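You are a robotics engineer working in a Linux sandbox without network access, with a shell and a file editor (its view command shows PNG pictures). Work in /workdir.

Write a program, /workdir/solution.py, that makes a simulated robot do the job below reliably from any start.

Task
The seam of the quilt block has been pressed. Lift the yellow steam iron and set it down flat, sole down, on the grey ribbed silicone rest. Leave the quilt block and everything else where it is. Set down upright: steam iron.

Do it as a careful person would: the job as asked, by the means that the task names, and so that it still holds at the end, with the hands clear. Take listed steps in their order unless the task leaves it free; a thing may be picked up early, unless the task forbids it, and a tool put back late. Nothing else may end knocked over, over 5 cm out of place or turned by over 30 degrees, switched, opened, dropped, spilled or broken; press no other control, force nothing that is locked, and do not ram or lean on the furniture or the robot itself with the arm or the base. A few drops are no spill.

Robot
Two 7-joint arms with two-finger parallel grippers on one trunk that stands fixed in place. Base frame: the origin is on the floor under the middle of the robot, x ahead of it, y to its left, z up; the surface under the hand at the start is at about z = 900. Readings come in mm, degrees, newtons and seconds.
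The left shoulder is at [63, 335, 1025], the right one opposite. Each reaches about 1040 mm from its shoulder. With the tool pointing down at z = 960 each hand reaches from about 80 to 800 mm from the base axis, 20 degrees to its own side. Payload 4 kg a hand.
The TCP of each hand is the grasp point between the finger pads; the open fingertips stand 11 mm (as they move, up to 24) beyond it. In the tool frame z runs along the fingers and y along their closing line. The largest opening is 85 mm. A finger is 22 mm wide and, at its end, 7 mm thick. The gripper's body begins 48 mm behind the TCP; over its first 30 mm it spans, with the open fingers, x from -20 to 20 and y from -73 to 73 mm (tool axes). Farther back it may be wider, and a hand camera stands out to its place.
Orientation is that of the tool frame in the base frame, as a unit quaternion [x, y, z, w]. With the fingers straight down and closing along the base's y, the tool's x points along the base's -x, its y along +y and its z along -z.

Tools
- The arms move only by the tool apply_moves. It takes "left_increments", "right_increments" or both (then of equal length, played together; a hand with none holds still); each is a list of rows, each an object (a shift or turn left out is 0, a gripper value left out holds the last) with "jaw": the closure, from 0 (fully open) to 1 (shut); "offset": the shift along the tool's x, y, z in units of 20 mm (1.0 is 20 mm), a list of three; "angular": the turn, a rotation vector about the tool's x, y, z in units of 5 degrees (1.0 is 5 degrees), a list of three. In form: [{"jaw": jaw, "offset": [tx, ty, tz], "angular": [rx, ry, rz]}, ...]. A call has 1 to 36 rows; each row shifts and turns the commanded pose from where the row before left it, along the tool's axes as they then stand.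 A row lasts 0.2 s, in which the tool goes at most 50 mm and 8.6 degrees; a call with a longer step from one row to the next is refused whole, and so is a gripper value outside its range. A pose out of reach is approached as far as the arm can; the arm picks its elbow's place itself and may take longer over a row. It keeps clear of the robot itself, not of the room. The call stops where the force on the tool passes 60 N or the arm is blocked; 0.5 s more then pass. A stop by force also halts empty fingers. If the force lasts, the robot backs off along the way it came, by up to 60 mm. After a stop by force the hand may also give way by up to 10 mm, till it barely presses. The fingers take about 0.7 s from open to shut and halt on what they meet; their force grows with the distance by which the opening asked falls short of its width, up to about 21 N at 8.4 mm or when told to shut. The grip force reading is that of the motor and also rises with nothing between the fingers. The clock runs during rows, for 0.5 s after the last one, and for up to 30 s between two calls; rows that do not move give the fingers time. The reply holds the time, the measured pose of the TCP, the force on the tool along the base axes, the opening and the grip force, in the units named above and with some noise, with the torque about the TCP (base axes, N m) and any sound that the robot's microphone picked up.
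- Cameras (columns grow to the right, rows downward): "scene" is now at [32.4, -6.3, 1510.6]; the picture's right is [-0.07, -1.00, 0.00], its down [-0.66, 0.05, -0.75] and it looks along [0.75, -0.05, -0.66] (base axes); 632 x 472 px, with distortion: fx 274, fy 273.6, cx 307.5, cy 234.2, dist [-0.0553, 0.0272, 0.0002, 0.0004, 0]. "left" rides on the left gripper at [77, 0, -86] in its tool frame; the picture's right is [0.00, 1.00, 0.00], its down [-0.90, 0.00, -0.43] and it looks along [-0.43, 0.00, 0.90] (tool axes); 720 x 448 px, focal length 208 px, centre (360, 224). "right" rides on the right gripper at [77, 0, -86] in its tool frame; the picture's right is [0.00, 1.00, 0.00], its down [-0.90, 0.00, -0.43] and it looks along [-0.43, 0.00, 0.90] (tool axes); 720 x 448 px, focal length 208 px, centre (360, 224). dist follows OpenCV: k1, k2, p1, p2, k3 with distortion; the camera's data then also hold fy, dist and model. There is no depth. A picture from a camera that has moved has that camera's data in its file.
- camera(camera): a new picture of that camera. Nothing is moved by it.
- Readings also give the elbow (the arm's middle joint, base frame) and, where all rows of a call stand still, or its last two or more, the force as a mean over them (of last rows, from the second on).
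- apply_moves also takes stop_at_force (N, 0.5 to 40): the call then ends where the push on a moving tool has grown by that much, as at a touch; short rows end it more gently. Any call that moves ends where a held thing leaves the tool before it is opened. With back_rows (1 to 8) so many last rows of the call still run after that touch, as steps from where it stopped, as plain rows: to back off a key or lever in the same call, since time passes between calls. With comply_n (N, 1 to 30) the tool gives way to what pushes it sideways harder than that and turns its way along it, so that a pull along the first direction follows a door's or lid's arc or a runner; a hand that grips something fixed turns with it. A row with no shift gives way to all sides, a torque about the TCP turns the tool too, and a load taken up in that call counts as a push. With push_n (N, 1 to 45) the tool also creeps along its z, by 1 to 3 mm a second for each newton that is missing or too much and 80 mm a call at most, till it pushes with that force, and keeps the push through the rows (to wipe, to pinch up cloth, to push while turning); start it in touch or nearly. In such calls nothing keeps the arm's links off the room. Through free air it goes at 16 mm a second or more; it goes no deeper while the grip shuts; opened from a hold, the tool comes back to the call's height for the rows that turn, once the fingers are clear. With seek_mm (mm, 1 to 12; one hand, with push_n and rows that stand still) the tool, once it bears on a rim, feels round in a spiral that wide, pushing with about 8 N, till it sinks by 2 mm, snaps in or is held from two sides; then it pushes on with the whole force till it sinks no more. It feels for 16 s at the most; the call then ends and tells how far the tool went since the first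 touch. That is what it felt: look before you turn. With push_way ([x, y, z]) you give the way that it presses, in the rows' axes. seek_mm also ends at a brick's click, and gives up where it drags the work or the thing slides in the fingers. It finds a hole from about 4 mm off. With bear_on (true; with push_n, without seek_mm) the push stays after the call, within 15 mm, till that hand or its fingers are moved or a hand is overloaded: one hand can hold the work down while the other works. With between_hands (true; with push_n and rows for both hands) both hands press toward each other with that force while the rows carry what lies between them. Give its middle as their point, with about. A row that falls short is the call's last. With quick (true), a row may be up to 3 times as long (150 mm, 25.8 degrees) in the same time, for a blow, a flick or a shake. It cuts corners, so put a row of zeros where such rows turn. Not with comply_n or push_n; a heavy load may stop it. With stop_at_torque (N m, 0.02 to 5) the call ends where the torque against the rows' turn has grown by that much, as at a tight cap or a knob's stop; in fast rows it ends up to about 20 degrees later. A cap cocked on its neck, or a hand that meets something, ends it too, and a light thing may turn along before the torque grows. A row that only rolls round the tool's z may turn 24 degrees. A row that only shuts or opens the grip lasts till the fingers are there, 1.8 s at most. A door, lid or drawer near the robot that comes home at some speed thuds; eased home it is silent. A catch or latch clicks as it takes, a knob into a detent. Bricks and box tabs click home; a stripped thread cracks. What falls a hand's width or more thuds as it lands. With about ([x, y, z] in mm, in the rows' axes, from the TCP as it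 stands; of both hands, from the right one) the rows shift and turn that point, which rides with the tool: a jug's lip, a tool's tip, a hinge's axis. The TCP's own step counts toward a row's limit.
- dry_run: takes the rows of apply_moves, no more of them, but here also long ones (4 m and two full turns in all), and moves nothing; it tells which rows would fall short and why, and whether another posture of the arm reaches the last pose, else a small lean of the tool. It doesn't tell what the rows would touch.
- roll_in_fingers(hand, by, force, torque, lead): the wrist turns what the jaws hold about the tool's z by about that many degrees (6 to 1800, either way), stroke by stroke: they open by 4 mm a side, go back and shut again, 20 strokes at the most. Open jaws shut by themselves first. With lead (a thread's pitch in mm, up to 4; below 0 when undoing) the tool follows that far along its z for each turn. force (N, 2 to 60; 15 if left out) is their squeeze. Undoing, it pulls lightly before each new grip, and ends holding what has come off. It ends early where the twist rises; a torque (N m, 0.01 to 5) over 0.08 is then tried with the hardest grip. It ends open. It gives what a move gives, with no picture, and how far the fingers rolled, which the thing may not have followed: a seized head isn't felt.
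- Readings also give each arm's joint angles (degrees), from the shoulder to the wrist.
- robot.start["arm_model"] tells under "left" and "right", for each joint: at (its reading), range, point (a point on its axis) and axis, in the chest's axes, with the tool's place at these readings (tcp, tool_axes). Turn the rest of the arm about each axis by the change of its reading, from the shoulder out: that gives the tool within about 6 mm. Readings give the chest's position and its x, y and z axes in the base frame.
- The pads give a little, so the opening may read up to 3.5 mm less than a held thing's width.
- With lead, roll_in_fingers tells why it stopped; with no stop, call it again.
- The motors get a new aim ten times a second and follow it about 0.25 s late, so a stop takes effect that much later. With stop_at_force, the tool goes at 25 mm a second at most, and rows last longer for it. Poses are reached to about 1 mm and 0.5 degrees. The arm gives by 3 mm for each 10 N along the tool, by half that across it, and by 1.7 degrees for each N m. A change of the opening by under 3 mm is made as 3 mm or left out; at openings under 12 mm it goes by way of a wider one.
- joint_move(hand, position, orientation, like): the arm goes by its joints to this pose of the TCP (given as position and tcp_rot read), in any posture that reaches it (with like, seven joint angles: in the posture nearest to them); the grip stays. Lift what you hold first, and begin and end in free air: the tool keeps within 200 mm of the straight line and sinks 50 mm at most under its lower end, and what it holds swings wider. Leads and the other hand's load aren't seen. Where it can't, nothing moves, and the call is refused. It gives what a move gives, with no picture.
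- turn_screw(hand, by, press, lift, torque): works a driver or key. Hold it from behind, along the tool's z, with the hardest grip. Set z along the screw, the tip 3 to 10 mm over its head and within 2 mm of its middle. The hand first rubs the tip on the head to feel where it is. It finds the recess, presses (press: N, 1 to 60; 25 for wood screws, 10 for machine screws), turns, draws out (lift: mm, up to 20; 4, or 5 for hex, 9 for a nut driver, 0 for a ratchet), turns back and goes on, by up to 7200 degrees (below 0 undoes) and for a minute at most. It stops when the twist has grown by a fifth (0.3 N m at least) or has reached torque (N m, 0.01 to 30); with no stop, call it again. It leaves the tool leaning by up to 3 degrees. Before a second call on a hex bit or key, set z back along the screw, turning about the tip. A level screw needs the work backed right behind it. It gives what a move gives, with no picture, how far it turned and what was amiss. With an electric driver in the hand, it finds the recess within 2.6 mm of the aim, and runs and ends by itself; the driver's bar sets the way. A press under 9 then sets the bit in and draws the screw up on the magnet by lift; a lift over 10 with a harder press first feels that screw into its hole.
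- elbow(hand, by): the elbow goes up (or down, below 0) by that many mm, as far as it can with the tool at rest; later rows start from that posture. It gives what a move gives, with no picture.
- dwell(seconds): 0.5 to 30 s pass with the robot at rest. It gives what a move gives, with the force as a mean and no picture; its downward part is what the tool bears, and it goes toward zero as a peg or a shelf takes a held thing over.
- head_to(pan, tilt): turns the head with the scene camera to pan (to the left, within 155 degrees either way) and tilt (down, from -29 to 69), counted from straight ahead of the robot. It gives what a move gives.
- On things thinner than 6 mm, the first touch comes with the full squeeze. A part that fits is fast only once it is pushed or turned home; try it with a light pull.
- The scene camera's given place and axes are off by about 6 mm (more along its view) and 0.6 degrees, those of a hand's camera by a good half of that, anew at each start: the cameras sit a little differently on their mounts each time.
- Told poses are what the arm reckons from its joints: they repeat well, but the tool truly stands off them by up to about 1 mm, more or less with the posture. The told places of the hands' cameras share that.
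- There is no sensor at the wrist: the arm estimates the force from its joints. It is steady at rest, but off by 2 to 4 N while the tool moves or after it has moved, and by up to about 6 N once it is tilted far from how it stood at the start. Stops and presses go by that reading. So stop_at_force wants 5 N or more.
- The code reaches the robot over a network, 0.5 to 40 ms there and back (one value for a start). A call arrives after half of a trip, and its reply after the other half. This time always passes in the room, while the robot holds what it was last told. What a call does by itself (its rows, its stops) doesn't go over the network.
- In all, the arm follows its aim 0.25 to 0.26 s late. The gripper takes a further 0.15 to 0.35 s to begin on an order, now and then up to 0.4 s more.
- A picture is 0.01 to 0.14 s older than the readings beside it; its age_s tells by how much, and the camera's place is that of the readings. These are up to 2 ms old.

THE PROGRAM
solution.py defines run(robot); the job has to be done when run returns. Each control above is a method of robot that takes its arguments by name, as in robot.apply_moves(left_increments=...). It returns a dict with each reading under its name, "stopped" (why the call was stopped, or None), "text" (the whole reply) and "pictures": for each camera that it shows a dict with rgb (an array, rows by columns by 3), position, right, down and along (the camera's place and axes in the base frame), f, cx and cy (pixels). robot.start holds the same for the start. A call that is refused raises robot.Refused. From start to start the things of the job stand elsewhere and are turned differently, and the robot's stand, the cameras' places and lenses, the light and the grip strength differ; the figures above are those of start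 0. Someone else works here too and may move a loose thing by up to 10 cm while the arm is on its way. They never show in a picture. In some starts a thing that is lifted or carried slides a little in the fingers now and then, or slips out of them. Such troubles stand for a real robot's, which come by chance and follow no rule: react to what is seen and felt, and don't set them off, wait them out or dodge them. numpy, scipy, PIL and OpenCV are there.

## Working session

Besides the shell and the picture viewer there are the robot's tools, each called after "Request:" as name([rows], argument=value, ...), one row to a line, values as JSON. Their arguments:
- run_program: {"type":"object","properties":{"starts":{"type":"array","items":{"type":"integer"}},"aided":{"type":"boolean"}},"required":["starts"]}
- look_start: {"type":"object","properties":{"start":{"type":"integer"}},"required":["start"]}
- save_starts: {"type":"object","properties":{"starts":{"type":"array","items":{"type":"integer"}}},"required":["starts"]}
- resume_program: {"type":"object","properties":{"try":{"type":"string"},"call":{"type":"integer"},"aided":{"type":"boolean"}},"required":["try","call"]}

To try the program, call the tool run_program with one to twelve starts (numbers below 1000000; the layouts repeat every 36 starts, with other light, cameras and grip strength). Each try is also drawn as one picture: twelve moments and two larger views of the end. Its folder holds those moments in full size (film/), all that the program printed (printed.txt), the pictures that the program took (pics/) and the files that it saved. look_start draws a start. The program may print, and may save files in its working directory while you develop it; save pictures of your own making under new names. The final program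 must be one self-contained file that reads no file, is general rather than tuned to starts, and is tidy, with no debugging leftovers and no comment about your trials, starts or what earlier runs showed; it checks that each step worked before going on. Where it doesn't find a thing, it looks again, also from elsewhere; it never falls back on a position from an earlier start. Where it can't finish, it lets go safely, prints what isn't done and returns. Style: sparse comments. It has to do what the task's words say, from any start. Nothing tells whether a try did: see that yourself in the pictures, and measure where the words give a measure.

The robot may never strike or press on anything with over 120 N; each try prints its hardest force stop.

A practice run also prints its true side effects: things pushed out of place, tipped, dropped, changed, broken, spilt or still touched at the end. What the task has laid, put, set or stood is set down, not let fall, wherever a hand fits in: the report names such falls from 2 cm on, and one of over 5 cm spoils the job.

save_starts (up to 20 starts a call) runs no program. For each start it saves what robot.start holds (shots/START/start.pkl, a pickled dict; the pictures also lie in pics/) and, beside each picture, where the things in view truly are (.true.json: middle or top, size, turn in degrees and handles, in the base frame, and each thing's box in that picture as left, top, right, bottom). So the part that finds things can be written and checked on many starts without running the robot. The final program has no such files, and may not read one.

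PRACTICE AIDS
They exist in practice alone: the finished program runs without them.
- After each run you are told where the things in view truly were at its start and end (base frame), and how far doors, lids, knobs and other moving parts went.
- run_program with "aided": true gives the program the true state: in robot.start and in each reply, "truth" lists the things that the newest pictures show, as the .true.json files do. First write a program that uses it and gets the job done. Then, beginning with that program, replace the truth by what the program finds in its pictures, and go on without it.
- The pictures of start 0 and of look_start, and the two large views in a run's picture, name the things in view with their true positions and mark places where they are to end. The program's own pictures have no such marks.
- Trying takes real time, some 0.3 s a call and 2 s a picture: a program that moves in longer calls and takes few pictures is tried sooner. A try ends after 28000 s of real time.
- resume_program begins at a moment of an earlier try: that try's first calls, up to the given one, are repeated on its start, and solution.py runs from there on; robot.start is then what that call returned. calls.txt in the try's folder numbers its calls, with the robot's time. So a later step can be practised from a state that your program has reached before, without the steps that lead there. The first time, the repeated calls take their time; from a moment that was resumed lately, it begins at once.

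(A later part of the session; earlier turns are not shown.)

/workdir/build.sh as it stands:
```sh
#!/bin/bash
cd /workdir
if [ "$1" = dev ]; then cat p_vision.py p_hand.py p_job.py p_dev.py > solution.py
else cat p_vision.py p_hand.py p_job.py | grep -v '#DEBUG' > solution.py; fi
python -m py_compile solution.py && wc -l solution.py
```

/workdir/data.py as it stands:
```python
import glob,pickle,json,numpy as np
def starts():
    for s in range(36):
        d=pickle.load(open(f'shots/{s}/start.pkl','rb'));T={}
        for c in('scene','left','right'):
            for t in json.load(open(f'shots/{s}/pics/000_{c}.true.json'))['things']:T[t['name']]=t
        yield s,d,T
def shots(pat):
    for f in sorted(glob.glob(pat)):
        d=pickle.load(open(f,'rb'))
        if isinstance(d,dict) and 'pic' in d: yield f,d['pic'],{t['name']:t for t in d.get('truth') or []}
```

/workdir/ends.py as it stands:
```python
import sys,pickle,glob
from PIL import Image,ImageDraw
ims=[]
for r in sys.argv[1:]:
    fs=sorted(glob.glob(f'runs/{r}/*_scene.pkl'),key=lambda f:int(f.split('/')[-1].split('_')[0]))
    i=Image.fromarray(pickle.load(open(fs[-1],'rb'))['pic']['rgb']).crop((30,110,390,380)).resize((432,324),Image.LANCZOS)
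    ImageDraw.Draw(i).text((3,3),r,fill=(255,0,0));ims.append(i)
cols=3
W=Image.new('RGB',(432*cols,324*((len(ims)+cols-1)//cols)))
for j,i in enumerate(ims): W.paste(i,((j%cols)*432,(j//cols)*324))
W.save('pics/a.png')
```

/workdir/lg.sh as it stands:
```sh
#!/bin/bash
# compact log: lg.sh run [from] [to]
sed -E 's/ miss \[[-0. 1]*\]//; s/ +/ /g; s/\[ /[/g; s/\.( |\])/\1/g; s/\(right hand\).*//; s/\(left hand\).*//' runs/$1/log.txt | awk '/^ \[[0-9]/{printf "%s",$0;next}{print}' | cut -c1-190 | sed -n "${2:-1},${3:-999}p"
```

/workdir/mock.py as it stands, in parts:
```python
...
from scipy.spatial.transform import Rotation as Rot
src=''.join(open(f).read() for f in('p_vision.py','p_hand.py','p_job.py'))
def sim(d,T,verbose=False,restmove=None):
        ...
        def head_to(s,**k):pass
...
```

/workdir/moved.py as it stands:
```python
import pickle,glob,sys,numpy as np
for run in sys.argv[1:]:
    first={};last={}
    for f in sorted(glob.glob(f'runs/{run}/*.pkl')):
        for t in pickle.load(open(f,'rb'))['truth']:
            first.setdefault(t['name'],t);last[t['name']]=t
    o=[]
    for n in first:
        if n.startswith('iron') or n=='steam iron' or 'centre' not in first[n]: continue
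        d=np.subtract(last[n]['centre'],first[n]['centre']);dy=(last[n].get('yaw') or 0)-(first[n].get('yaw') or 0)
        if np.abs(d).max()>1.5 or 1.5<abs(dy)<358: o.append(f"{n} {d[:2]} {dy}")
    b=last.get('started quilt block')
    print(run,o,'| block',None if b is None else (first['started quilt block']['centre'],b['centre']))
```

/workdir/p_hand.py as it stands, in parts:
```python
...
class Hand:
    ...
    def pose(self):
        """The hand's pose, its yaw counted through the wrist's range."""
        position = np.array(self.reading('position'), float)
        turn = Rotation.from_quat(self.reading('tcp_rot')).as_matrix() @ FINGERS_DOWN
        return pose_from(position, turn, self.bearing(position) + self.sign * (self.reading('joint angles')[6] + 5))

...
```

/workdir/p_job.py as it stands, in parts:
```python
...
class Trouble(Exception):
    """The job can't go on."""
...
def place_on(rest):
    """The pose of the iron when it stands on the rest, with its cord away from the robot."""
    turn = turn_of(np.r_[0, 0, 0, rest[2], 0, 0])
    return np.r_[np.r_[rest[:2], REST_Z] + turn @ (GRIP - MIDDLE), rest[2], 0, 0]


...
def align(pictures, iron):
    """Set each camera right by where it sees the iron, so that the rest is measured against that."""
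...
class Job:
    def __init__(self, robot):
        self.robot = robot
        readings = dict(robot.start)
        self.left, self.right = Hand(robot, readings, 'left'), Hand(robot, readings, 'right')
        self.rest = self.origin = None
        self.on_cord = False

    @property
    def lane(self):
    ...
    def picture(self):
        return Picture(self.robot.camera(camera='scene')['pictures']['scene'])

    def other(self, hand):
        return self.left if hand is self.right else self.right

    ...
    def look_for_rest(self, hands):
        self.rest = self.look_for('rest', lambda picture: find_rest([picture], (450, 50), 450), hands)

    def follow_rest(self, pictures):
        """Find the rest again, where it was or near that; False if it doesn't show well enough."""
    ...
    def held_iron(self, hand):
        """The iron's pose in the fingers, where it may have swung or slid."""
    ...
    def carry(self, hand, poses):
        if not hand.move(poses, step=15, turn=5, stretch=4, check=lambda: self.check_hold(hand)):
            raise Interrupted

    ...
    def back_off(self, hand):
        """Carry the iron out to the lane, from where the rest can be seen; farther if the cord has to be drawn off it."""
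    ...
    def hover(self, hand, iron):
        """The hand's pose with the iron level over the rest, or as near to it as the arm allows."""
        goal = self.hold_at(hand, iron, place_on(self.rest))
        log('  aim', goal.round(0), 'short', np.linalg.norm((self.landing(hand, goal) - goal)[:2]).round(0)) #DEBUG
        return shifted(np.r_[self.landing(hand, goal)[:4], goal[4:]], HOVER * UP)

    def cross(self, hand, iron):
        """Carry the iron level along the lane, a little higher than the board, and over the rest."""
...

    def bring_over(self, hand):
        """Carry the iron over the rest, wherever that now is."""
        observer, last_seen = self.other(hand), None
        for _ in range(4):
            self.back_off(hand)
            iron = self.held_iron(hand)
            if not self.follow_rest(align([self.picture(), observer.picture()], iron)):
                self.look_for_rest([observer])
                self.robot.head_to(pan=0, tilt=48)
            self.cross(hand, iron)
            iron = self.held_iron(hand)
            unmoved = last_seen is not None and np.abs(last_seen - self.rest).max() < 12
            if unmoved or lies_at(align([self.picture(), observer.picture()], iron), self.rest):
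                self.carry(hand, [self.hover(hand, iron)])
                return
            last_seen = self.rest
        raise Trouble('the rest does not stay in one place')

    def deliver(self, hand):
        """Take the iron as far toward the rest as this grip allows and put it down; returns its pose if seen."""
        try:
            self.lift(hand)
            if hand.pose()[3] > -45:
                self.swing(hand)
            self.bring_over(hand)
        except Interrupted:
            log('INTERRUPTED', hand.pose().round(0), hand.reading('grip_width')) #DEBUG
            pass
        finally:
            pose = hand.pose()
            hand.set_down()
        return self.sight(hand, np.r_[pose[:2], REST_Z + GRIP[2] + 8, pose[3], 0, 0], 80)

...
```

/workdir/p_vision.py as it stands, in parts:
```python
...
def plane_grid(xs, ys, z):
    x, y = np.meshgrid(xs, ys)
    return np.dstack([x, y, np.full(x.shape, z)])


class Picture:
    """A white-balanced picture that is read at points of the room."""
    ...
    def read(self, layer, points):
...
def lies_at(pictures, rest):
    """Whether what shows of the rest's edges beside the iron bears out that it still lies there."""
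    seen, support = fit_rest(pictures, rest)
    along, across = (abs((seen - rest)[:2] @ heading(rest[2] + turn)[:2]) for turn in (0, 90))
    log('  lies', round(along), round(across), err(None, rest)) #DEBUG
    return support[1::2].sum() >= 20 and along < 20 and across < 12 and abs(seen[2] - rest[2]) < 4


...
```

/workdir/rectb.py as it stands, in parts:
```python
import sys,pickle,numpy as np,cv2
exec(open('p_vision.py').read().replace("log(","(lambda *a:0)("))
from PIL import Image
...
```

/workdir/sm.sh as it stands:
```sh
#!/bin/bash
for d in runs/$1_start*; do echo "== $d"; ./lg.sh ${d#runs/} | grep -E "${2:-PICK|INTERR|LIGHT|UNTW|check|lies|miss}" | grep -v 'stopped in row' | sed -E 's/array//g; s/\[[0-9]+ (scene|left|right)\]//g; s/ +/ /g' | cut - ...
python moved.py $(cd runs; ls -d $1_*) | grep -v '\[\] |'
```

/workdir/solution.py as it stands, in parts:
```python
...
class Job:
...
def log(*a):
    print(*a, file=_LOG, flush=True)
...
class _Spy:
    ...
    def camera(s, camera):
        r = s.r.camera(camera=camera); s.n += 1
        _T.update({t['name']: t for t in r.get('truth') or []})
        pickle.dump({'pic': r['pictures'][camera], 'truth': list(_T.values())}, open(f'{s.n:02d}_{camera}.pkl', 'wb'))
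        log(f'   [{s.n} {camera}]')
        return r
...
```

View /workdir/pics/a.png

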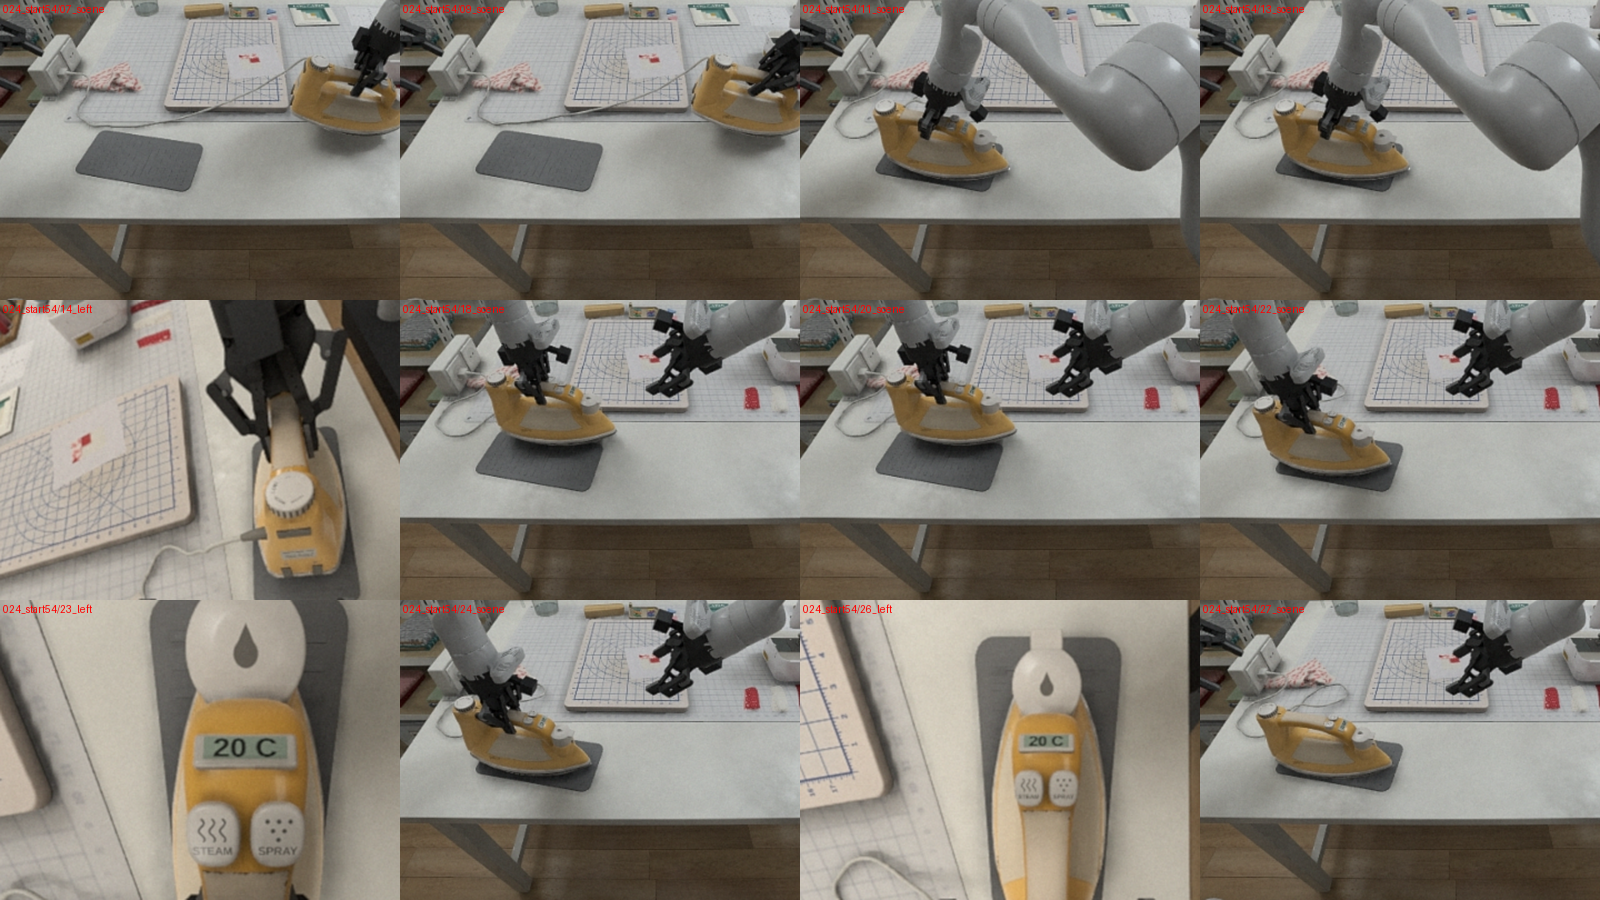

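```bash
cd /workdir; python - <<'E'
s=open('p_job.py').read()
old=s[s.index("    def bring_over(self, hand):"):s.index("    def deliver(self, hand):")]
new='''    def settle(self, hand, trusting=False):
        """Hold the iron squarely over the rest; False if the rest isn't seen beneath it."""
        iron = self.held_iron(hand)
        if trusting or lies_at(align([self.picture(), self.other(hand).picture()], iron), self.rest):
            self.carry(hand, [self.hover(hand, iron)])
            return True
        return False

    def bring_over(self, hand):
        """Carry the iron over the rest, wherever that now is."""
        observer, last_seen = self.other(hand), None
        near = np.linalg.norm((hand.pose() - place_on(self.rest))[:2]) < 130
        shortcut, self.crossed = near and self.crossed and not self.on_cord, False
        if shortcut:
            self.carry(hand, [self.hover(hand, self.held_iron(hand))])
            if self.settle(hand):
                return
        for _ in range(4):
            self.back_off(hand)
            iron = self.held_iron(hand)
            if not self.follow_rest(align([self.picture(), observer.picture()], iron)):
                self.look_for_rest([observer])
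                self.robot.head_to(pan=0, tilt=48)
            self.cross(hand, iron)
            self.crossed = True
            if self.settle(hand, last_seen is not None and np.abs(last_seen - self.rest).max() < 12):
                return
            last_seen = self.rest
        raise Trouble('the rest does not stay in one place')

'''
s=s.replace(old,new)
s=s.replace("        self.on_cord = False\n\n    @property","        self.crossed = self.on_cord = False\n\n    @property")
open('p_job.py','w').write(s)
E
./build.sh dev; timeout 500 python mock.py 2>&1 | grep -v 'OK$' | cut -c1-160; cat mock.py | head -70
```

```text
867 solution.py
import sys,os,types,numpy as np
from data import starts
from scipy.spatial.transform import Rotation as Rot
src=''.join(open(f).read() for f in('p_vision.py','p_hand.py','p_job.py'))
def sim(d,T,verbose=False,restmove=None):
    S=types.ModuleType('S');exec(src,S.__dict__)
    S.log=(lambda *a:print(*a)) if verbose else (lambda *a:0);S.err=lambda *a:'';S.log_move=lambda h,m,l:l and S.log('  move',h.side,h.pose().round(0),np.round(h.strain(h.pose())))
    t=T['steam iron'];iron=np.r_[t['centre'],t['yaw'],0,0].astype(float);iron[:3]+=S.turn_of(iron)@(S.GRIP-[0,0,71])
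    t=T['silicone iron rest'];rest=np.r_[t['centre'][:2],(t['yaw']+90)%180-180].astype(float)
    W=dict(iron=iron,rest=rest,held=None,ev=[],t=0,machine=iron[:2]+[-78,-225],mc=1e9,path=[])
    S.mount_error=lambda *a:np.zeros(3);S.Picture=lambda *a:0
    class R:
        Refused=RuntimeError;start=d
        def __init__(s):
            s.r=dict(d);s.k={h:S.Hand(s,s.r,h).pose() for h in('left','right')};s.H={h:S.Hand(s,s.r,h) for h in s.k}
        def head_to(s,**k):pass
        def apply_moves(s,stop_at_force=None,**kw):
            (n,rows),=kw.items();h=n.split('_')[0];k=s.k[h];H=s.H[h];stopped=None;F=s.r[h+'_wrist_force'][2]
            assert 1<=len(rows)<=36
            for row in rows:
                W['t']+=.2
                if 'jaw' in row:
                    if row['jaw']: 
                        assert np.linalg.norm((k-W['iron'])[:3])<6;W['held']=h;W['rel']=k[4];s.r[h+'_grip_width']=34;W['ev'].append(f'{h[0]}{k[4]:.0f}/{k[5]:.0f}')
                    else:
                        W['held']=None;s.r[h+'_grip_width']=85;F=0;W['ev'].append(f"{k[4]:.0f}:short{np.linalg.norm((W['iron']-S.place_on(W['rest']))[:3]):.0f}")
                o=np.array(row.get('offset',[0,0,0]))*20.;a=np.array(row.get('angular',[0,0,0]))*5.
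                assert np.linalg.norm(o)<=50 and np.linalg.norm(a)<=8.6
                A=S.tool_axes(k);k=S.pose_from(k[:3]+A@o,A@Rot.from_rotvec(a,degrees=True).as_matrix()@S.FINGERS_DOWN,k[3])
                dd,b,tq=H.strain(k)
                if dd>727 or b>117 or abs(k[3]-H.bearing(k))>163: W['ev'].append(f'LIM{h[0]}({dd:.0f},{b:.0f},{k[3]-H.bearing(k):.0f})')
                if W['held']==h:
                    F=-14;p=np.clip(k[4]-W['rel'],-11,15);W['rel']=k[4]-p;W['iron']=np.r_[k[:3]+[0,0,4],k[3],p,0];W['path'].append(W['iron'])
                    if restmove is not None and k[3]<-30 and 'mv' not in W: W['mv']=1;W['rest']=W['rest']+restmove
                    for q in([150,0,0],[60,-53,0],[-50,-64,0],[-150,-40,0]):
                        W['mc']=min(W['mc'],np.linalg.norm(np.maximum((W['machine']-S.point_of(W['iron'],np.array(q))[:2])*[1,-1],0)))
                    if k[2]<1027: W['iron'][2]=1032;k[2]=1028;W['iron'][4]=0;F=0;stopped='force';break
            s.k[h]=k;q=list(s.r[h+'_joint angles']);q[1]=20;q[6]=H.sign*(k[3]-H.bearing(k))-5
            s.r.update({h+'_position':k[:3],h+'_tcp_rot':Rot.from_matrix(S.tool_axes(k)).as_quat(),h+'_joint angles':q,h+'_wrist_force':[0,0,F],'stopped':stopped,'time':round(W['t'],1)})
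            return dict(s.r)
    S.Hand.picture=S.Job.picture=lambda s:types.SimpleNamespace(eye=np.zeros(3))
    S.lies_at=lambda p,r:np.abs(r-W['rest']).max()<12;S.track_rest=S.find_rest=lambda *a:W['rest'].copy();S.search_iron=lambda p:W['iron'].copy();S.track_iron=lambda p,g,*a:W['iron'].copy()
    S.print=lambda m:W['ev'].append(m[:60] if m.startswith('Not') else 'OK')
    S.run(R());return W
if __name__=='__main__':
    for s,d,T in starts():
        if len(sys.argv)>1 and s!=int(sys.argv[1]):continue
        W=sim(d,T,len(sys.argv)>1);print(s,W['rest'],round(W['t']),'machine',round(W['mc']),*W['ev'][:10])
```

Request:
run_program(starts=[54,55,44,66,82,90,91,80], aided=true)

```text
start 54: the program ran to its end; ended at 119 s after 87 calls; force stops 0; side effects: none; picture: runs/025_start54/film.png
truly, at the start (base frame, mm): steam iron middle [841.0, -90.0, 997.0], turned 52.0 degrees; silicone iron rest middle [462.0, 257.0, 903.0], turned -10.0 degrees; iron heat dial middle [764.0, -187.0, 1073.0], turned to 0.0 degrees (shut 0.0, open 210.0); iron cord middle [619.0, 215.0, 921.0]; checked fabric strip middle [683.0, -332.0, 903.0], its own corners [[638.0, -301.0, 903.0], [638.0, -339.0, 903.0], [729.0, -360.0, 903.0], [728.0, -323.0, 903.0]], 100% lying open; flowered fabric strip middle [685.0, -337.0, 904.0], its own corners [[639.0, -307.0, 904.0], [640.0, -344.0, 904.0], [730.0, -365.0, 903.0], [729.0, -328.0, 903.0]], 100% lying open; dotted fabric strip middle [686.0, -340.0, 906.0], its own corners [[637.0, -316.0, 906.0], [643.0, -352.0, 903.0], [735.0, -363.0, 904.0], [729.0, -326.0, 903.0]], 100% lying open; iron steam button middle [850.0, -62.0, 1063.0], slid to -0.0 (shut 0.0, open 4.0); pale dotted fabric strip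 middle [683.0, -417.0, 903.0], its own corners [[630.0, -383.0, 903.0], [628.0, -420.0, 903.0], [737.0, -448.0, 903.0], [738.0, -411.0, 903.0]], 100% lying open; pale flowered fabric strip middle [685.0, -421.0, 904.0], its own corners [[628.0, -394.0, 904.0], [631.0, -431.0, 903.0], [742.0, -445.0, 903.0], [739.0, -408.0, 903.0]], 100% lying open; plain fabric strip middle [686.0, -425.0, 905.0], its own corners [[628.0, -401.0, 907.0], [632.0, -436.0, 903.0], [744.0, -448.0, 903.0], [740.0, -411.0, 904.0]], 100% lying open
truly, at the end (base frame, mm): steam iron middle [461.0, 274.0, 977.0], turned -100.0 degrees; silicone iron rest middle [462.0, 257.0, 903.0], turned -10.0 degrees; iron heat dial middle [484.0, 396.0, 1053.0], turned to 0.0 degrees (shut 0.0, open 210.0); iron steam button middle [467.0, 245.0, 1042.0], slid to -0.0 (shut 0.0, open 4.0); iron spray button middle [446.0, 249.0, 1042.0], slid to -0.0 (shut 0.0, open 4.0); iron cord middle [597.0, 402.0, 927.0]; iron filler lid middle [445.0, 184.0, 1012.0], turned to -0.0 degrees (shut 0.0, open 88.0); iron plug middle [750.0, 558.0, 955.0], turned 0.0 degrees; leaf print cotton middle [766.0, 419.0, 912.0], its own corners [[711.0, 376.0, 903.0], [737.0, 305.0, 905.0], [881.0, 403.0, 908.0], [768.0, 563.0, 900.0]], 52% lying open; sewn centre patches middle [833.0, -31.0, 926.0], its own corners [[799.0, -5.0, 926.0], [810.0, -67.0, 926.0], [867.0, -58.0, 926.0], [857.0, 5.0, 926.0]], 100% lying open; started quilt block middle [852.0, -41.0, 926.0], its own corners [[750.0, 33.0, 926.0], [779.0, -143.0, 926.0], [954.0, -114.0, 930.0], [925.0, 62.0, 926.0]], 100% lying open; checked fabric strip middle [683.0, -332.0, 903.0], its own corners [[638.0, -301.0, 903.0], [638.0, -339.0, 903.0], [729.0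, -360.0, 903.0], [728.0, -323.0, 903.0]], 100% lying open; flowered fabric strip middle [685.0, -337.0, 904.0], its own corners [[639.0, -307.0, 904.0], [640.0, -344.0, 904.0], [730.0, -365.0, 903.0], [729.0, -328.0, 903.0]], 100% lying open; dotted fabric strip middle [686.0, -340.0, 906.0], its own corners [[637.0, -316.0, 906.0], [643.0, -352.0, 903.0], [735.0, -363.0, 904.0], [729.0, -326.0, 903.0]], 100% lying open; sewn leaf patch middle [876.0, -24.0, 926.0], its own corners [[858.0, 5.0, 926.0], [868.0, -58.0, 926.0], [894.0, -54.0, 926.0], [883.0, 9.0, 926.0]], 100% lying open
truly, parts that move: iron heat dial turns from 0 (shut) to 210 (open) degrees: 0 at the start, 0 to 0 on the way, 0 at the end; iron steam button slides from 0 (shut) to 4 (open) mm: -0 at the start, -0 to -0 on the way, -0 at the end; thread tension dial turns from -90 (shut) to 90 (open) degrees: -0 at the start, -0 to -0 on the way, -0 at the end; iron filler lid turns from 0 (shut) to 88 (open) degrees: -0 at the start, -0 to -0 on the way, -0 at the end; bobbin cover slides from 0 (shut) to 45 (open) mm: 0 at the start, 0 to 0 on the way, 0 at the end; iron spray button slides from 0 (shut) to 4 (open) mm: -0 at the start, -0 to -0 on the way, -0 at the end
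The iron stands flat on its rest.

start 55: the program ran to its end; ended at 132 s after 89 calls; force stops 0; side effects: none; picture: runs/025_start55/film.png
truly, at the start (base frame, mm): steam iron middle [891.0, -90.0, 997.0], turned 52.0 degrees; silicone iron rest middle [443.0, 267.0, 903.0], turned -26.0 degrees; iron cord middle [669.0, 215.0, 921.0]
truly, at the end (base frame, mm): steam iron middle [444.0, 281.0, 977.0], turned -116.0 degrees; silicone iron rest middle [443.0, 267.0, 903.0], turned -26.0 degrees; iron heat dial middle [498.0, 393.0, 1053.0], turned to 0.0 degrees (shut 0.0, open 210.0); iron spray button middle [423.0, 261.0, 1042.0], slid to -0.0 (shut 0.0, open 4.0); iron steam button middle [442.0, 252.0, 1042.0], slid to -0.0 (shut 0.0, open 4.0); iron filler lid middle [404.0, 199.0, 1012.0], turned to -0.0 degrees (shut 0.0, open 88.0); iron cord middle [724.0, 367.0, 919.0]
truly, parts that move: thread tension dial turns from -90 (shut) to 90 (open) degrees: -0 at the start, -0 to -0 on the way, -0 at the end; iron heat dial turns from 0 (shut) to 210 (open) degrees: 0 at the start, 0 to 0 on the way, 0 at the end; iron steam button slides from 0 (shut) to 4 (open) mm: -0 at the start, -0 to -0 on the way, -0 at the end; iron spray button slides from 0 (shut) to 4 (open) mm: -0 at the start, -0 to -0 on the way, -0 at the end; iron filler lid turns from 0 (shut) to 88 (open) degrees: -0 at the start, -0 to -0 on the way, -0 at the end; bobbin cover slides from 0 (shut) to 45 (open) mm: 0 at the start, 0 to 0 on the way, 0 at the end; thread take-up lever turns from 0 (shut) to 48 (open) degrees: 0.2 at the start, 0.2 to 0.2 on the way, 0.2 at the end; needle bar slides from 0 (shut) to 24 (open) mm: 0.1 at the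 start, 0.1 to 0.1 on the way, 0.1 at the end
The iron stands flat on its rest.

start 44: the program ran to its end; ended at 153 s after 112 calls; force stops 0; side effects: none; picture: runs/025_start44/film.png
truly, at the start (base frame, mm): steam iron middle [891.0, -90.0, 997.0], turned 52.0 degrees; silicone iron rest middle [418.0, 327.0, 903.0], turned 172.0 degrees; glue stick cap middle [690.0, -740.0, 982.0], turned -90.0 degrees; glue stick middle [690.0, -740.0, 942.0], turned -90.0 degrees; seam roller middle [723.0, -671.0, 914.0], turned 2.0 degrees; seam allowance ruler middle [723.0, -595.0, 904.0], turned -4.0 degrees; dark leafy fabric strip middle [734.0, -507.0, 905.0], its own corners [[668.0, -471.0, 904.0], [666.0, -507.0, 903.0], [800.0, -539.0, 903.0], [802.0, -502.0, 905.0]], 100% lying open; dark striped fabric strip middle [733.0, -501.0, 903.0], its own corners [[666.0, -468.0, 903.0], [665.0, -504.0, 903.0], [800.0, -532.0, 904.0], [801.0, -495.0, 904.0]], 100% lying open; plain fabric strip middle [736.0, -425.0, 905.0], its own corners [[678.0, -401.0, 907.0], [682.0, -436.0, 903.0], [794.0, -448.0, 903.0], [790.0, -411.0, 904.0]], 100% lying open; pale flowered fabric strip middle [735.0, -421.0, 904.0], its own corners [[677.0, -394.0, 904.0], [681.0, -431.0, 903.0], [792.0, -446.0, 903.0], [789.0, -408.0, 903.0]], 100% lying open; seam roller wheel middle [785.0, -669.0, 917.0], turned to 5.5 degrees (shut 0.0, open 360.0); pale dotted fabric strip middle [733.0, -417.0, 903.0], its own corners [[679.0, -383.0, 903.0], [678.0, -420.0, 903.0], [787.0, -449.0, 903.0], [788.0, -411.0, 903.0]], 100% lying open; iron cord middle [669.0, 215.0, 921.0]; thread tension dial middle [857.0, -496.0, 1140.0], turned to -0.0 degrees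 (shut -90.0, open 90.0); presser foot lever middle [874.0, -549.0, 1097.0], turned to 49.4 degrees (shut 0.0, open 50.0); spare bobbin middle [678.0, -887.0, 912.0], turned -90.0 degrees
truly, at the end (base frame, mm): steam iron middle [419.0, 338.0, 977.0], turned -98.0 degrees; silicone iron rest middle [418.0, 327.0, 903.0], turned 172.0 degrees; iron heat dial middle [436.0, 461.0, 1053.0], turned to 0.0 degrees (shut 0.0, open 210.0); iron spray button middle [405.0, 313.0, 1042.0], slid to -0.0 (shut 0.0, open 4.0); iron steam button middle [426.0, 310.0, 1042.0], slid to -0.0 (shut 0.0, open 4.0); iron filler lid middle [407.0, 248.0, 1012.0], turned to -0.0 degrees (shut 0.0, open 88.0); iron cord middle [600.0, 466.0, 924.0]; iron plug middle [800.0, 558.0, 955.0], turned 0.0 degrees
truly, parts that move: seam roller wheel turns from 0 (shut) to 360 (open) degrees: 5.5 at the start, 5.5 to 5.5 on the way, 5.5 at the end; thread tension dial turns from -90 (shut) to 90 (open) degrees: -0 at the start, -0 to -0 on the way, -0 at the end; presser foot lever turns from 0 (shut) to 50 (open) degrees: 49.4 at the start, 49.4 to 49.4 on the way, 49.4 at the end; iron heat dial turns from 0 (shut) to 210 (open) degrees: 0 at the start, 0 to 0 on the way, 0 at the end; iron steam button slides from 0 (shut) to 4 (open) mm: -0 at the start, -0 to -0 on the way, -0 at the end; iron spray button slides from 0 (shut) to 4 (open) mm: -0 at the start, -0 to -0 on the way, -0 at the end; iron filler lid turns from 0 (shut) to 88 (open) degrees: -0 at the start, -0 to -0 on the way, -0 at the end; bobbin cover slides from 0 (shut) to 45 (open) mm: 0 at the start, 0 to 0 on the way, 0 at the end
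The iron stands flat on its rest.

start 66: the program ran to its end; ended at 140 s after 104 calls; force stops 0; side effects: none; picture: runs/025_start66/film.png
truly, at the start (base frame, mm): steam iron middle [791.0, -90.0, 997.0], turned 52.0 degrees; silicone iron rest middle [364.0, 221.0, 903.0], turned -22.0 degrees; checked fabric strip middle [633.0, -332.0, 903.0], its own corners [[588.0, -301.0, 903.0], [588.0, -339.0, 903.0], [679.0, -360.0, 903.0], [678.0, -323.0, 903.0]], 100% lying open; flowered fabric strip middle [634.0, -337.0, 904.0], its own corners [[589.0, -307.0, 904.0], [590.0, -344.0, 904.0], [680.0, -365.0, 903.0], [679.0, -328.0, 903.0]], 100% lying open; dotted fabric strip middle [636.0, -340.0, 906.0], its own corners [[587.0, -317.0, 906.0], [592.0, -352.0, 903.0], [685.0, -363.0, 904.0], [679.0, -326.0, 903.0]], 100% lying open; iron cord middle [569.0, 215.0, 921.0]; iron steam button middle [800.0, -62.0, 1063.0], slid to -0.0 (shut 0.0, open 4.0); iron spray button middle [816.0, -75.0, 1063.0], slid to -0.0 (shut 0.0, open 4.0); pale dotted fabric strip middle [633.0, -417.0, 903.0], its own corners [[579.0, -383.0, 903.0], [578.0, -420.0, 903.0], [687.0, -449.0, 903.0], [688.0, -411.0, 903.0]], 100% lying open; pale flowered fabric strip middle [635.0, -421.0, 904.0], its own corners [[577.0, -394.0, 904.0], [581.0, -431.0, 903.0], [692.0, -446.0, 903.0], [689.0, -408.0, 903.0]], 100% lying open; sewn centre patches middle [783.0, -31.0, 926.0], its own corners [[749.0, -5.0, 926.0], [760.0, -68.0, 926.0], [817.0, -58.0, 926.0], [807.0, 5.0, 926.0]], 100% lying open; plain fabric strip middle [636.0, -425.0, 905.0], its own corners [[578.0, -401.0, 907.0], [582.0, -436.0, 903.0], [694.0, -448.0, 903.0], [690.0, -411.0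, 904.0]], 100% lying open; started quilt block middle [802.0, -41.0, 926.0], its own corners [[700.0, 32.0, 926.0], [729.0, -143.0, 926.0], [904.0, -114.0, 930.0], [875.0, 61.0, 926.0]], 100% lying open; iron filler lid middle [848.0, -18.0, 1033.0], turned to -0.0 degrees (shut 0.0, open 88.0)
truly, at the end (base frame, mm): steam iron middle [372.0, 229.0, 977.0], turned -112.0 degrees; silicone iron rest middle [364.0, 221.0, 903.0], turned -22.0 degrees; iron heat dial middle [419.0, 343.0, 1053.0], turned to 0.0 degrees (shut 0.0, open 210.0); iron steam button middle [372.0, 199.0, 1042.0], slid to -0.0 (shut 0.0, open 4.0); iron spray button middle [353.0, 207.0, 1042.0], slid to -0.0 (shut 0.0, open 4.0); iron cord middle [535.0, 422.0, 922.0]; iron filler lid middle [338.0, 144.0, 1012.0], turned to -0.0 degrees (shut 0.0, open 88.0); leaf print cotton middle [716.0, 419.0, 912.0], its own corners [[661.0, 376.0, 903.0], [687.0, 305.0, 905.0], [831.0, 403.0, 908.0], [718.0, 563.0, 900.0]], 52% lying open; iron plug middle [700.0, 558.0, 955.0], turned 0.0 degrees
truly, parts that move: iron steam button slides from 0 (shut) to 4 (open) mm: -0 at the start, -0 to -0 on the way, -0 at the end; iron spray button slides from 0 (shut) to 4 (open) mm: -0 at the start, -0 to -0 on the way, -0 at the end; iron filler lid turns from 0 (shut) to 88 (open) degrees: -0 at the start, -0 to -0 on the way, -0 at the end; thread tension dial turns from -90 (shut) to 90 (open) degrees: -0 at the start, -0 to -0 on the way, -0 at the end; presser foot lever turns from 0 (shut) to 50 (open) degrees: 49.4 at the start, 49.4 to 49.4 on the way, 49.4 at the end; iron heat dial turns from 0 (shut) to 210 (open) degrees: 0 at the start, 0 to 0 on the way, 0 at the end; bobbin cover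 slides from 0 (shut) to 45 (open) mm: 0 at the start, 0 to 0 on the way, 0 at the end
The iron stands flat on its rest.

start 82: the program ran to its end; ended at 125 s after 84 calls; force stops 0; side effects: none; picture: runs/025_start82/film.png
truly, at the start (base frame, mm): steam iron middle [841.0, -90.0, 997.0], turned 52.0 degrees; silicone iron rest middle [419.0, 250.0, 903.0], turned 16.0 degrees; iron cord middle [619.0, 215.0, 921.0]; iron heat dial middle [764.0, -187.0, 1073.0], turned to 0.0 degrees (shut 0.0, open 210.0)
truly, at the end (base frame, mm): steam iron middle [417.0, 267.0, 977.0], turned -74.0 degrees; silicone iron rest middle [419.0, 250.0, 903.0], turned 16.0 degrees; iron heat dial middle [383.0, 386.0, 1053.0], turned to 0.0 degrees (shut 0.0, open 210.0); iron filler lid middle [443.0, 179.0, 1012.0], turned to -0.0 degrees (shut 0.0, open 88.0); iron cord middle [549.0, 467.0, 921.0]; iron steam button middle [435.0, 244.0, 1042.0], slid to -0.0 (shut 0.0, open 4.0); iron spray button middle [415.0, 238.0, 1042.0], slid to -0.0 (shut 0.0, open 4.0); sewn centre patches middle [833.0, -31.0, 926.0], its own corners [[799.0, -5.0, 926.0], [810.0, -68.0, 926.0], [867.0, -58.0, 926.0], [857.0, 5.0, 926.0]], 100% lying open; started quilt block middle [852.0, -41.0, 926.0], its own corners [[750.0, 32.0, 926.0], [779.0, -143.0, 926.0], [954.0, -114.0, 930.0], [925.0, 61.0, 926.0]], 100% lying open; sewn leaf patch middle [876.0, -25.0, 926.0], its own corners [[858.0, 5.0, 926.0], [868.0, -58.0, 926.0], [894.0, -54.0, 926.0], [883.0, 9.0, 926.0]], 100% lying open; iron plug middle [750.0, 558.0, 955.0], turned 0.0 degrees; pressing board middle [884.0, 40.0, 914.0], turned -91.0 degrees; leaf print cotton middle [766.0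, 419.0, 912.0], its own corners [[711.0, 376.0, 903.0], [737.0, 305.0, 905.0], [881.0, 403.0, 908.0], [768.0, 563.0, 900.0]], 52% lying open; checked fabric strip middle [683.0, -332.0, 903.0], its own corners [[638.0, -301.0, 903.0], [638.0, -339.0, 903.0], [729.0, -360.0, 903.0], [728.0, -323.0, 903.0]], 100% lying open; flowered fabric strip middle [684.0, -337.0, 904.0], its own corners [[639.0, -307.0, 904.0], [640.0, -344.0, 904.0], [730.0, -365.0, 903.0], [729.0, -328.0, 903.0]], 100% lying open; dotted fabric strip middle [686.0, -340.0, 906.0], its own corners [[637.0, -317.0, 906.0], [642.0, -352.0, 903.0], [735.0, -363.0, 904.0], [729.0, -326.0, 903.0]], 100% lying open
truly, parts that move: iron heat dial turns from 0 (shut) to 210 (open) degrees: 0 at the start, 0 to 0 on the way, 0 at the end; thread tension dial turns from -90 (shut) to 90 (open) degrees: -0 at the start, -0 to -0 on the way, -0 at the end; presser foot lever turns from 0 (shut) to 50 (open) degrees: 49.4 at the start, 49.4 to 49.4 on the way, 49.4 at the end; iron steam button slides from 0 (shut) to 4 (open) mm: -0 at the start, -0 to -0 on the way, -0 at the end; iron filler lid turns from 0 (shut) to 88 (open) degrees: -0 at the start, -0 to -0 on the way, -0 at the end; bobbin cover slides from 0 (shut) to 45 (open) mm: 0 at the start, 0 to 0 on the way, 0 at the end; iron spray button slides from 0 (shut) to 4 (open) mm: -0 at the start, -0 to -0 on the way, -0 at the end
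The iron stands flat on its rest.

start 90: the program ran to its end; ended at 144 s after 105 calls; force stops 0; side effects: none; picture: runs/025_start90/film.png
truly, at the start (base frame, mm): steam iron middle [841.0, -90.0, 997.0], turned 52.0 degrees; silicone iron rest middle [462.0, 257.0, 903.0], turned -10.0 degrees; iron cord middle [619.0, 215.0, 921.0]
truly, at the end (base frame, mm): steam iron middle [463.0, 265.0, 977.0], turned -101.0 degrees; silicone iron rest middle [462.0, 257.0, 903.0], turned -10.0 degrees; iron heat dial middle [486.0, 387.0, 1053.0], turned to 0.0 degrees (shut 0.0, open 210.0); iron steam button middle [468.0, 236.0, 1042.0], slid to -0.0 (shut 0.0, open 4.0); iron spray button middle [448.0, 240.0, 1042.0], slid to -0.0 (shut 0.0, open 4.0); iron cord middle [599.0, 399.0, 925.0]; iron filler lid middle [446.0, 175.0, 1012.0], turned to -0.0 degrees (shut 0.0, open 88.0); iron plug middle [750.0, 558.0, 955.0], turned 0.0 degrees; leaf print cotton middle [766.0, 419.0, 912.0], its own corners [[711.0, 376.0, 903.0], [737.0, 305.0, 905.0], [881.0, 403.0, 908.0], [768.0, 563.0, 900.0]], 52% lying open; sewn centre patches middle [833.0, -31.0, 926.0], its own corners [[799.0, -5.0, 926.0], [810.0, -68.0, 926.0], [867.0, -58.0, 926.0], [857.0, 5.0, 926.0]], 100% lying open; started quilt block middle [852.0, -41.0, 926.0], its own corners [[750.0, 32.0, 926.0], [779.0, -143.0, 926.0], [954.0, -114.0, 930.0], [925.0, 61.0, 926.0]], 100% lying open; checked fabric strip middle [683.0, -332.0, 903.0], its own corners [[638.0, -301.0, 903.0], [638.0, -339.0, 903.0], [729.0, -360.0, 903.0], [728.0, -323.0, 903.0]], 100% lying open; flowered fabric strip middle [684.0, -337.0, 904.0], its own corners [[639.0, -307.0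, 904.0], [640.0, -344.0, 904.0], [730.0, -365.0, 903.0], [729.0, -328.0, 903.0]], 100% lying open; dotted fabric strip middle [686.0, -340.0, 906.0], its own corners [[637.0, -317.0, 906.0], [642.0, -352.0, 903.0], [735.0, -363.0, 904.0], [729.0, -326.0, 903.0]], 100% lying open; sewn leaf patch middle [876.0, -25.0, 926.0], its own corners [[858.0, 5.0, 926.0], [868.0, -58.0, 926.0], [894.0, -54.0, 926.0], [883.0, 9.0, 926.0]], 100% lying open
truly, parts that move: thread tension dial turns from -90 (shut) to 90 (open) degrees: -0 at the start, -0 to -0 on the way, -0 at the end; presser foot lever turns from 0 (shut) to 50 (open) degrees: 49.4 at the start, 49.4 to 49.4 on the way, 49.4 at the end; iron heat dial turns from 0 (shut) to 210 (open) degrees: 0 at the start, 0 to 0 on the way, 0 at the end; iron steam button slides from 0 (shut) to 4 (open) mm: -0 at the start, -0 to -0 on the way, -0 at the end; iron spray button slides from 0 (shut) to 4 (open) mm: -0 at the start, -0 to -0 on the way, -0 at the end; iron filler lid turns from 0 (shut) to 88 (open) degrees: -0 at the start, -0 to -0 on the way, -0 at the end; bobbin cover slides from 0 (shut) to 45 (open) mm: 0 at the start, 0 to 0 on the way, 0 at the end
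The iron stands flat on its rest.

start 91: the program ran to its end; ended at 123 s after 88 calls; force stops 0; side effects: none; picture: runs/025_start91/film.png
truly, at the start (base frame, mm): steam iron middle [891.0, -90.0, 997.0], turned 52.0 degrees; silicone iron rest middle [443.0, 267.0, 903.0], turned -26.0 degrees; iron cord middle [669.0, 215.0, 921.0]
truly, at the end (base frame, mm): steam iron middle [448.0, 279.0, 977.0], turned -116.0 degrees; silicone iron rest middle [443.0, 267.0, 903.0], turned -26.0 degrees; iron heat dial middle [502.0, 390.0, 1053.0], turned to 0.0 degrees (shut 0.0, open 210.0); iron spray button middle [427.0, 259.0, 1042.0], slid to -0.0 (shut 0.0, open 4.0); iron steam button middle [446.0, 250.0, 1042.0], slid to -0.0 (shut 0.0, open 4.0); iron filler lid middle [408.0, 196.0, 1012.0], turned to -0.0 degrees (shut 0.0, open 88.0); iron cord middle [725.0, 367.0, 919.0]
truly, parts that move: thread tension dial turns from -90 (shut) to 90 (open) degrees: -0 at the start, -0 to -0 on the way, -0 at the end; iron heat dial turns from 0 (shut) to 210 (open) degrees: 0 at the start, 0 to 0 on the way, 0 at the end; iron steam button slides from 0 (shut) to 4 (open) mm: -0 at the start, -0 to -0 on the way, -0 at the end; iron filler lid turns from 0 (shut) to 88 (open) degrees: -0 at the start, -0 to -0 on the way, -0 at the end; bobbin cover slides from 0 (shut) to 45 (open) mm: 0 at the start, 0 to 0 on the way, 0 at the end; iron spray button slides from 0 (shut) to 4 (open) mm: -0 at the start, -0 to -0 on the way, -0 at the end; presser foot lever turns from 0 (shut) to 50 (open) degrees: 49.4 at the start, 49.4 to 49.4 on the way, 49.4 at the end; presser foot slides from 0 (shut) to 9 (open) mm: 8.9 at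 the start, 8.9 to 8.9 on the way, 8.9 at the end
The iron stands flat on its rest.

start 80: the program ran to its end; ended at 130 s after 91 calls; force stops 0; side effects: none; picture: runs/025_start80/film.png
truly, at the start (base frame, mm): steam iron middle [891.0, -90.0, 997.0], turned 52.0 degrees; silicone iron rest middle [418.0, 327.0, 903.0], turned 172.0 degrees; iron heat dial middle [814.0, -187.0, 1073.0], turned to 0.0 degrees (shut 0.0, open 210.0); checked fabric strip middle [733.0, -332.0, 903.0], its own corners [[688.0, -301.0, 903.0], [688.0, -339.0, 903.0], [779.0, -360.0, 903.0], [778.0, -323.0, 903.0]], 100% lying open; flowered fabric strip middle [734.0, -337.0, 904.0], its own corners [[689.0, -307.0, 904.0], [690.0, -344.0, 904.0], [780.0, -365.0, 903.0], [779.0, -328.0, 903.0]], 100% lying open; dotted fabric strip middle [736.0, -340.0, 906.0], its own corners [[687.0, -317.0, 906.0], [692.0, -352.0, 903.0], [785.0, -363.0, 904.0], [779.0, -326.0, 903.0]], 100% lying open; iron cord middle [669.0, 215.0, 921.0]
truly, at the end (base frame, mm): steam iron middle [420.0, 343.0, 977.0], turned -98.0 degrees; silicone iron rest middle [418.0, 327.0, 903.0], turned 172.0 degrees; iron heat dial middle [437.0, 465.0, 1053.0], turned to 0.0 degrees (shut 0.0, open 210.0); iron spray button middle [405.0, 317.0, 1042.0], slid to -0.0 (shut 0.0, open 4.0); iron steam button middle [426.0, 314.0, 1042.0], slid to -0.0 (shut 0.0, open 4.0); iron filler lid middle [407.0, 252.0, 1012.0], turned to -0.0 degrees (shut 0.0, open 88.0); iron cord middle [678.0, 387.0, 918.0]; iron plug middle [800.0, 558.0, 955.0], turned 0.0 degrees
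truly, parts that move: iron heat dial turns from 0 (shut) to 210 (open) degrees: 0 at the start, 0 to 0 on the way, 0 at the end; thread tension dial turns from -90 (shut) to 90 (open) degrees: -0 at the start, -0 to -0 on the way, -0 at the end; iron steam button slides from 0 (shut) to 4 (open) mm: -0 at the start, -0 to -0 on the way, -0 at the end; iron filler lid turns from 0 (shut) to 88 (open) degrees: -0 at the start, -0 to -0 on the way, -0 at the end; bobbin cover slides from 0 (shut) to 45 (open) mm: 0 at the start, 0 to 0 on the way, 0 at the end; iron spray button slides from 0 (shut) to 4 (open) mm: -0 at the start, -0 to -0 on the way, -0 at the end; presser foot lever turns from 0 (shut) to 50 (open) degrees: 49.4 at the start, 49.4 to 49.4 on the way, 49.4 at the end; presser foot slides from 0 (shut) to 9 (open) mm: 8.9 at the start, 8.9 to 8.9 on the way, 8.9 at the end
The iron stands flat on its rest.
```

```bash
cd /workdir; ./sm.sh 025; python ends.py $(cd runs; ls -d 025_*)
```

```text
== runs/025_start44
PICK right [877 -106 1046 52 29 22]
 move right 37.2 [738 -106 1063 52 29 22] miss [-1 2 -6 0 -0 -1] F [0.2, -1.3, -14.0] w 34.3 q [16 32 -3] 
INTERRUPTED [589 -266 1085 -96 -10 0] 33.5
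PICK right [593 -259 1023 -96 -12 -2]
 lies 1 3 resterr [-2 1.5 -0.7]
PICK left [409 284 1027 -97 0 1]
 lies 1 1 resterr [-2 1.5 -0.7]
check 0.4 -0.5 [0.7 -0 0.5]
== runs/025_start54
PICK right [828 -102 1049 52 29 10]
 lies 3 4 resterr [-2.9 5.9 -0.4]
PICK left [460 247 1026 -100 2 -0]
 lies 6 4 resterr [-2.9 5.9 -0.4]
check -5.7 -4.1 [0 0.2 0.3]
== runs/025_start55
PICK right [878 -105 1047 52 29 25]
 lies 1 5 resterr [-2.6 4.6 0.4]
PICK left [435 256 1028 -101 -0 -0]
 lies 3 5 resterr [-2.6 4.6 0.4]
check -2.0 -6.0 [0 0.3 -0.1]
== runs/025_start66
PICK right [782 -107 1047 51 28 -0]
 LIGHT [-2.3, 0.1, -4.2] [701 -106 1065 51 29 0]
INTERRUPTED [494 -267 1085 -96 -12 -0] 33.6
PICK right [494 -258 1021 -96 -13 -1]
 lies 1 3 resterr [-3.4 -0.5 -0.3]
check 0.2 -2.4 [16.7 0.2 0.6]
PICK left [372 250 1027 -96 7 0]
 lies 0 6 resterr [4.1 -3.3 -0.8]
check 0.2 5.3 [-0.1 0.5 0.2]
== runs/025_start80
PICK right [877 -107 1047 52 29 24]
 lies 5 2 resterr [0.6 4.5 -0.2]
PICK left [403 265 1028 -98 2 0]
 lies 7 1 resterr [0.6 4.5 -0.2]
check -6.0 -1.1 [-0.2 0.3 0.1]
== runs/025_start82
PICK right [829 -104 1047 52 28 10]
INTERRUPTED [426 237 1058 -74 -30 5] 33.1
PICK left [428 244 1029 -75 22 0]
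 lies 7 2 resterr [-0.1 7 -0.3]
check -4.8 3.2 [0.6 0.3 0.5]
== runs/025_start90
PICK right [831 -106 1050 52 28 10]
INTERRUPTED [543 -266 1085 -96 -11 0] 33.7
PICK right [548 -264 1024 -96 -12 -1]
 lies 1 4 resterr [-1.7 1.3 -0.4]
check 22.5 -1.2 [0.4 0.5 0.2]
PICK left [464 264 1027 -101 -1 -1]
 lies 2 2 resterr [-2.4 -3 -0.7]
check 2.8 -1.4 [-0.1 0.6 0.2]
== runs/025_start91
PICK right [878 -106 1046 52 29 22]
 lies 0 1 resterr [0.8 2.2 -0.1]
PICK left [437 256 1026 -101 -0 -0]
 lies 4 1 resterr [0.8 2.2 -0.1]
check -2.7 -1.7 [-0 0.4 -0.3]
025_start55 ['leaf print cotton [39.  8.] 0'] | block ([902.0, -41.0, 926.0], [902.0, -41.0, 926.0])
```

View /workdir/pics/a.png

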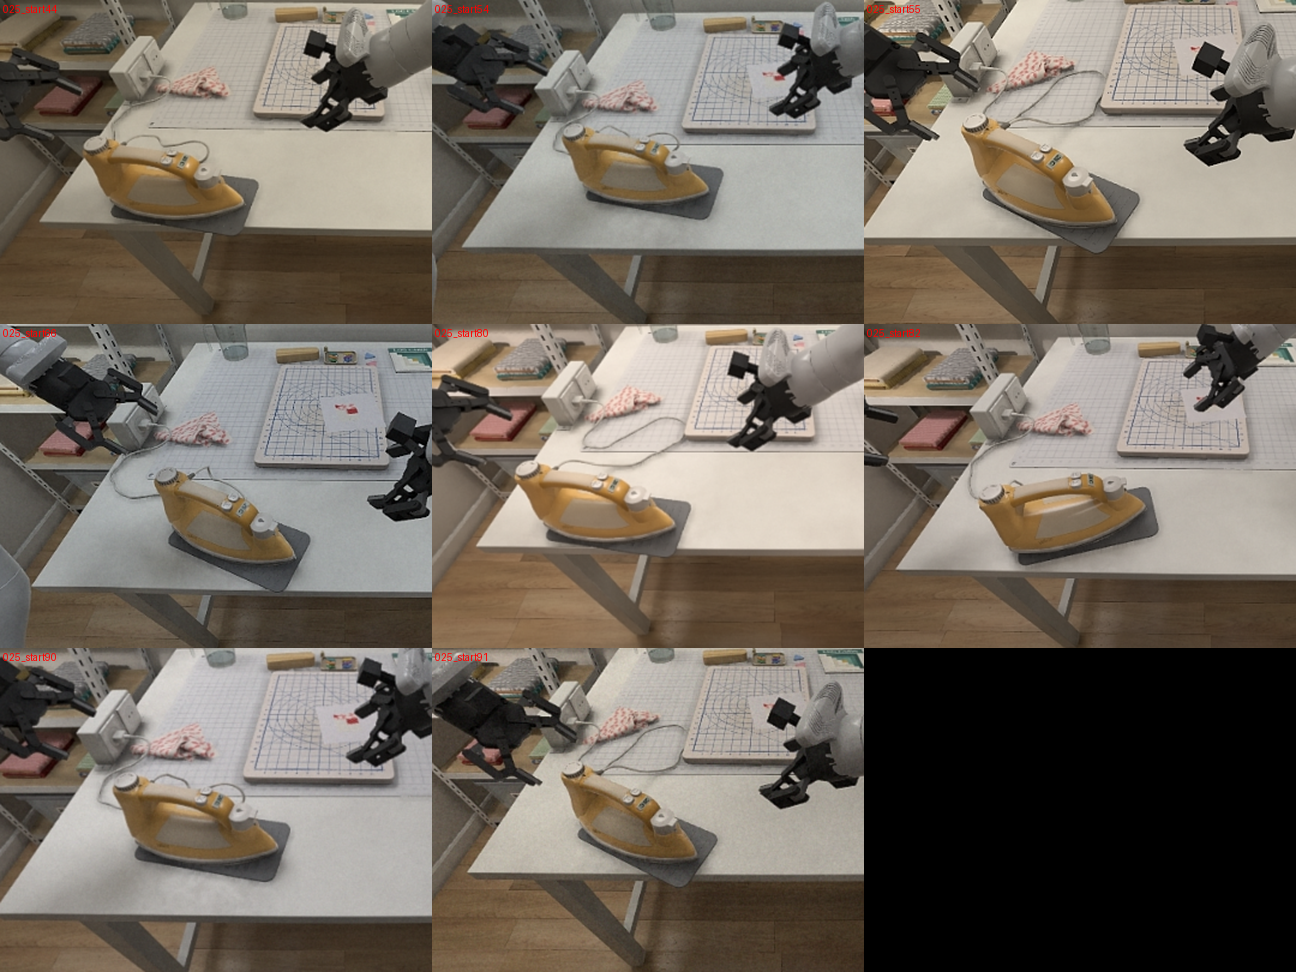

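```bash
cd /workdir; cat > p_film.py <<'E'


_ch = Job.check_hold
def _check(self, hand):
    _ch(self, hand)
    p = hand.pose()
    if p[3] < -45 and p[1] > -150 and hand is self.right:
        d = self.robot.r.camera(camera='left')
        t = {t['name']: t['centre'] for t in d.get('truth') or [] if 'centre' in t}
        _check.n += 1
        pickle.dump({'pic': d['pictures']['left'], 'pose': p, 't': t}, open(f'film_{_check.n:02d}.pk', 'wb'))
        log('  FILM', p.round(0), t.get('leaf print cotton'))
_check.n = 0
Job.check_hold = _check
E
cat > cordfilm.py <<'E'
import sys,pickle,glob,numpy as np,cv2
exec(open('p_vision.py').read().replace("log(","(lambda *a:0)("))
from PIL import Image
rows=[]
for run in sys.argv[1:]:
    ims=[]
    for f in sorted(glob.glob(f'runs/{run}/film_*.pk'))[-9:]:
        d=pickle.load(open(f,'rb'));p=Picture(d['pic'])
        xs=np.arange(950,280,-2.6);ys=np.arange(560,-20,-2.6)
        im=p.read(d['pic']['rgb'],plane_grid(xs,ys,903.0).transpose(1,0,2)).copy()
        cv2.putText(im,f"{run[-7:]} {d['pose'][0]:.0f},{d['pose'][1]:.0f}",(2,12),0,.4,(255,0,0));ims.append(im)
    ims=ims[-7:];ims=[ims[0]*0]*(7-len(ims))+ims;rows.append(np.hstack(ims))
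Image.fromarray(np.vstack(rows)).save('pics/a.png')
E
./build.sh dev; cat p_film.py >> solution.py
```

```text
867 solution.py
```

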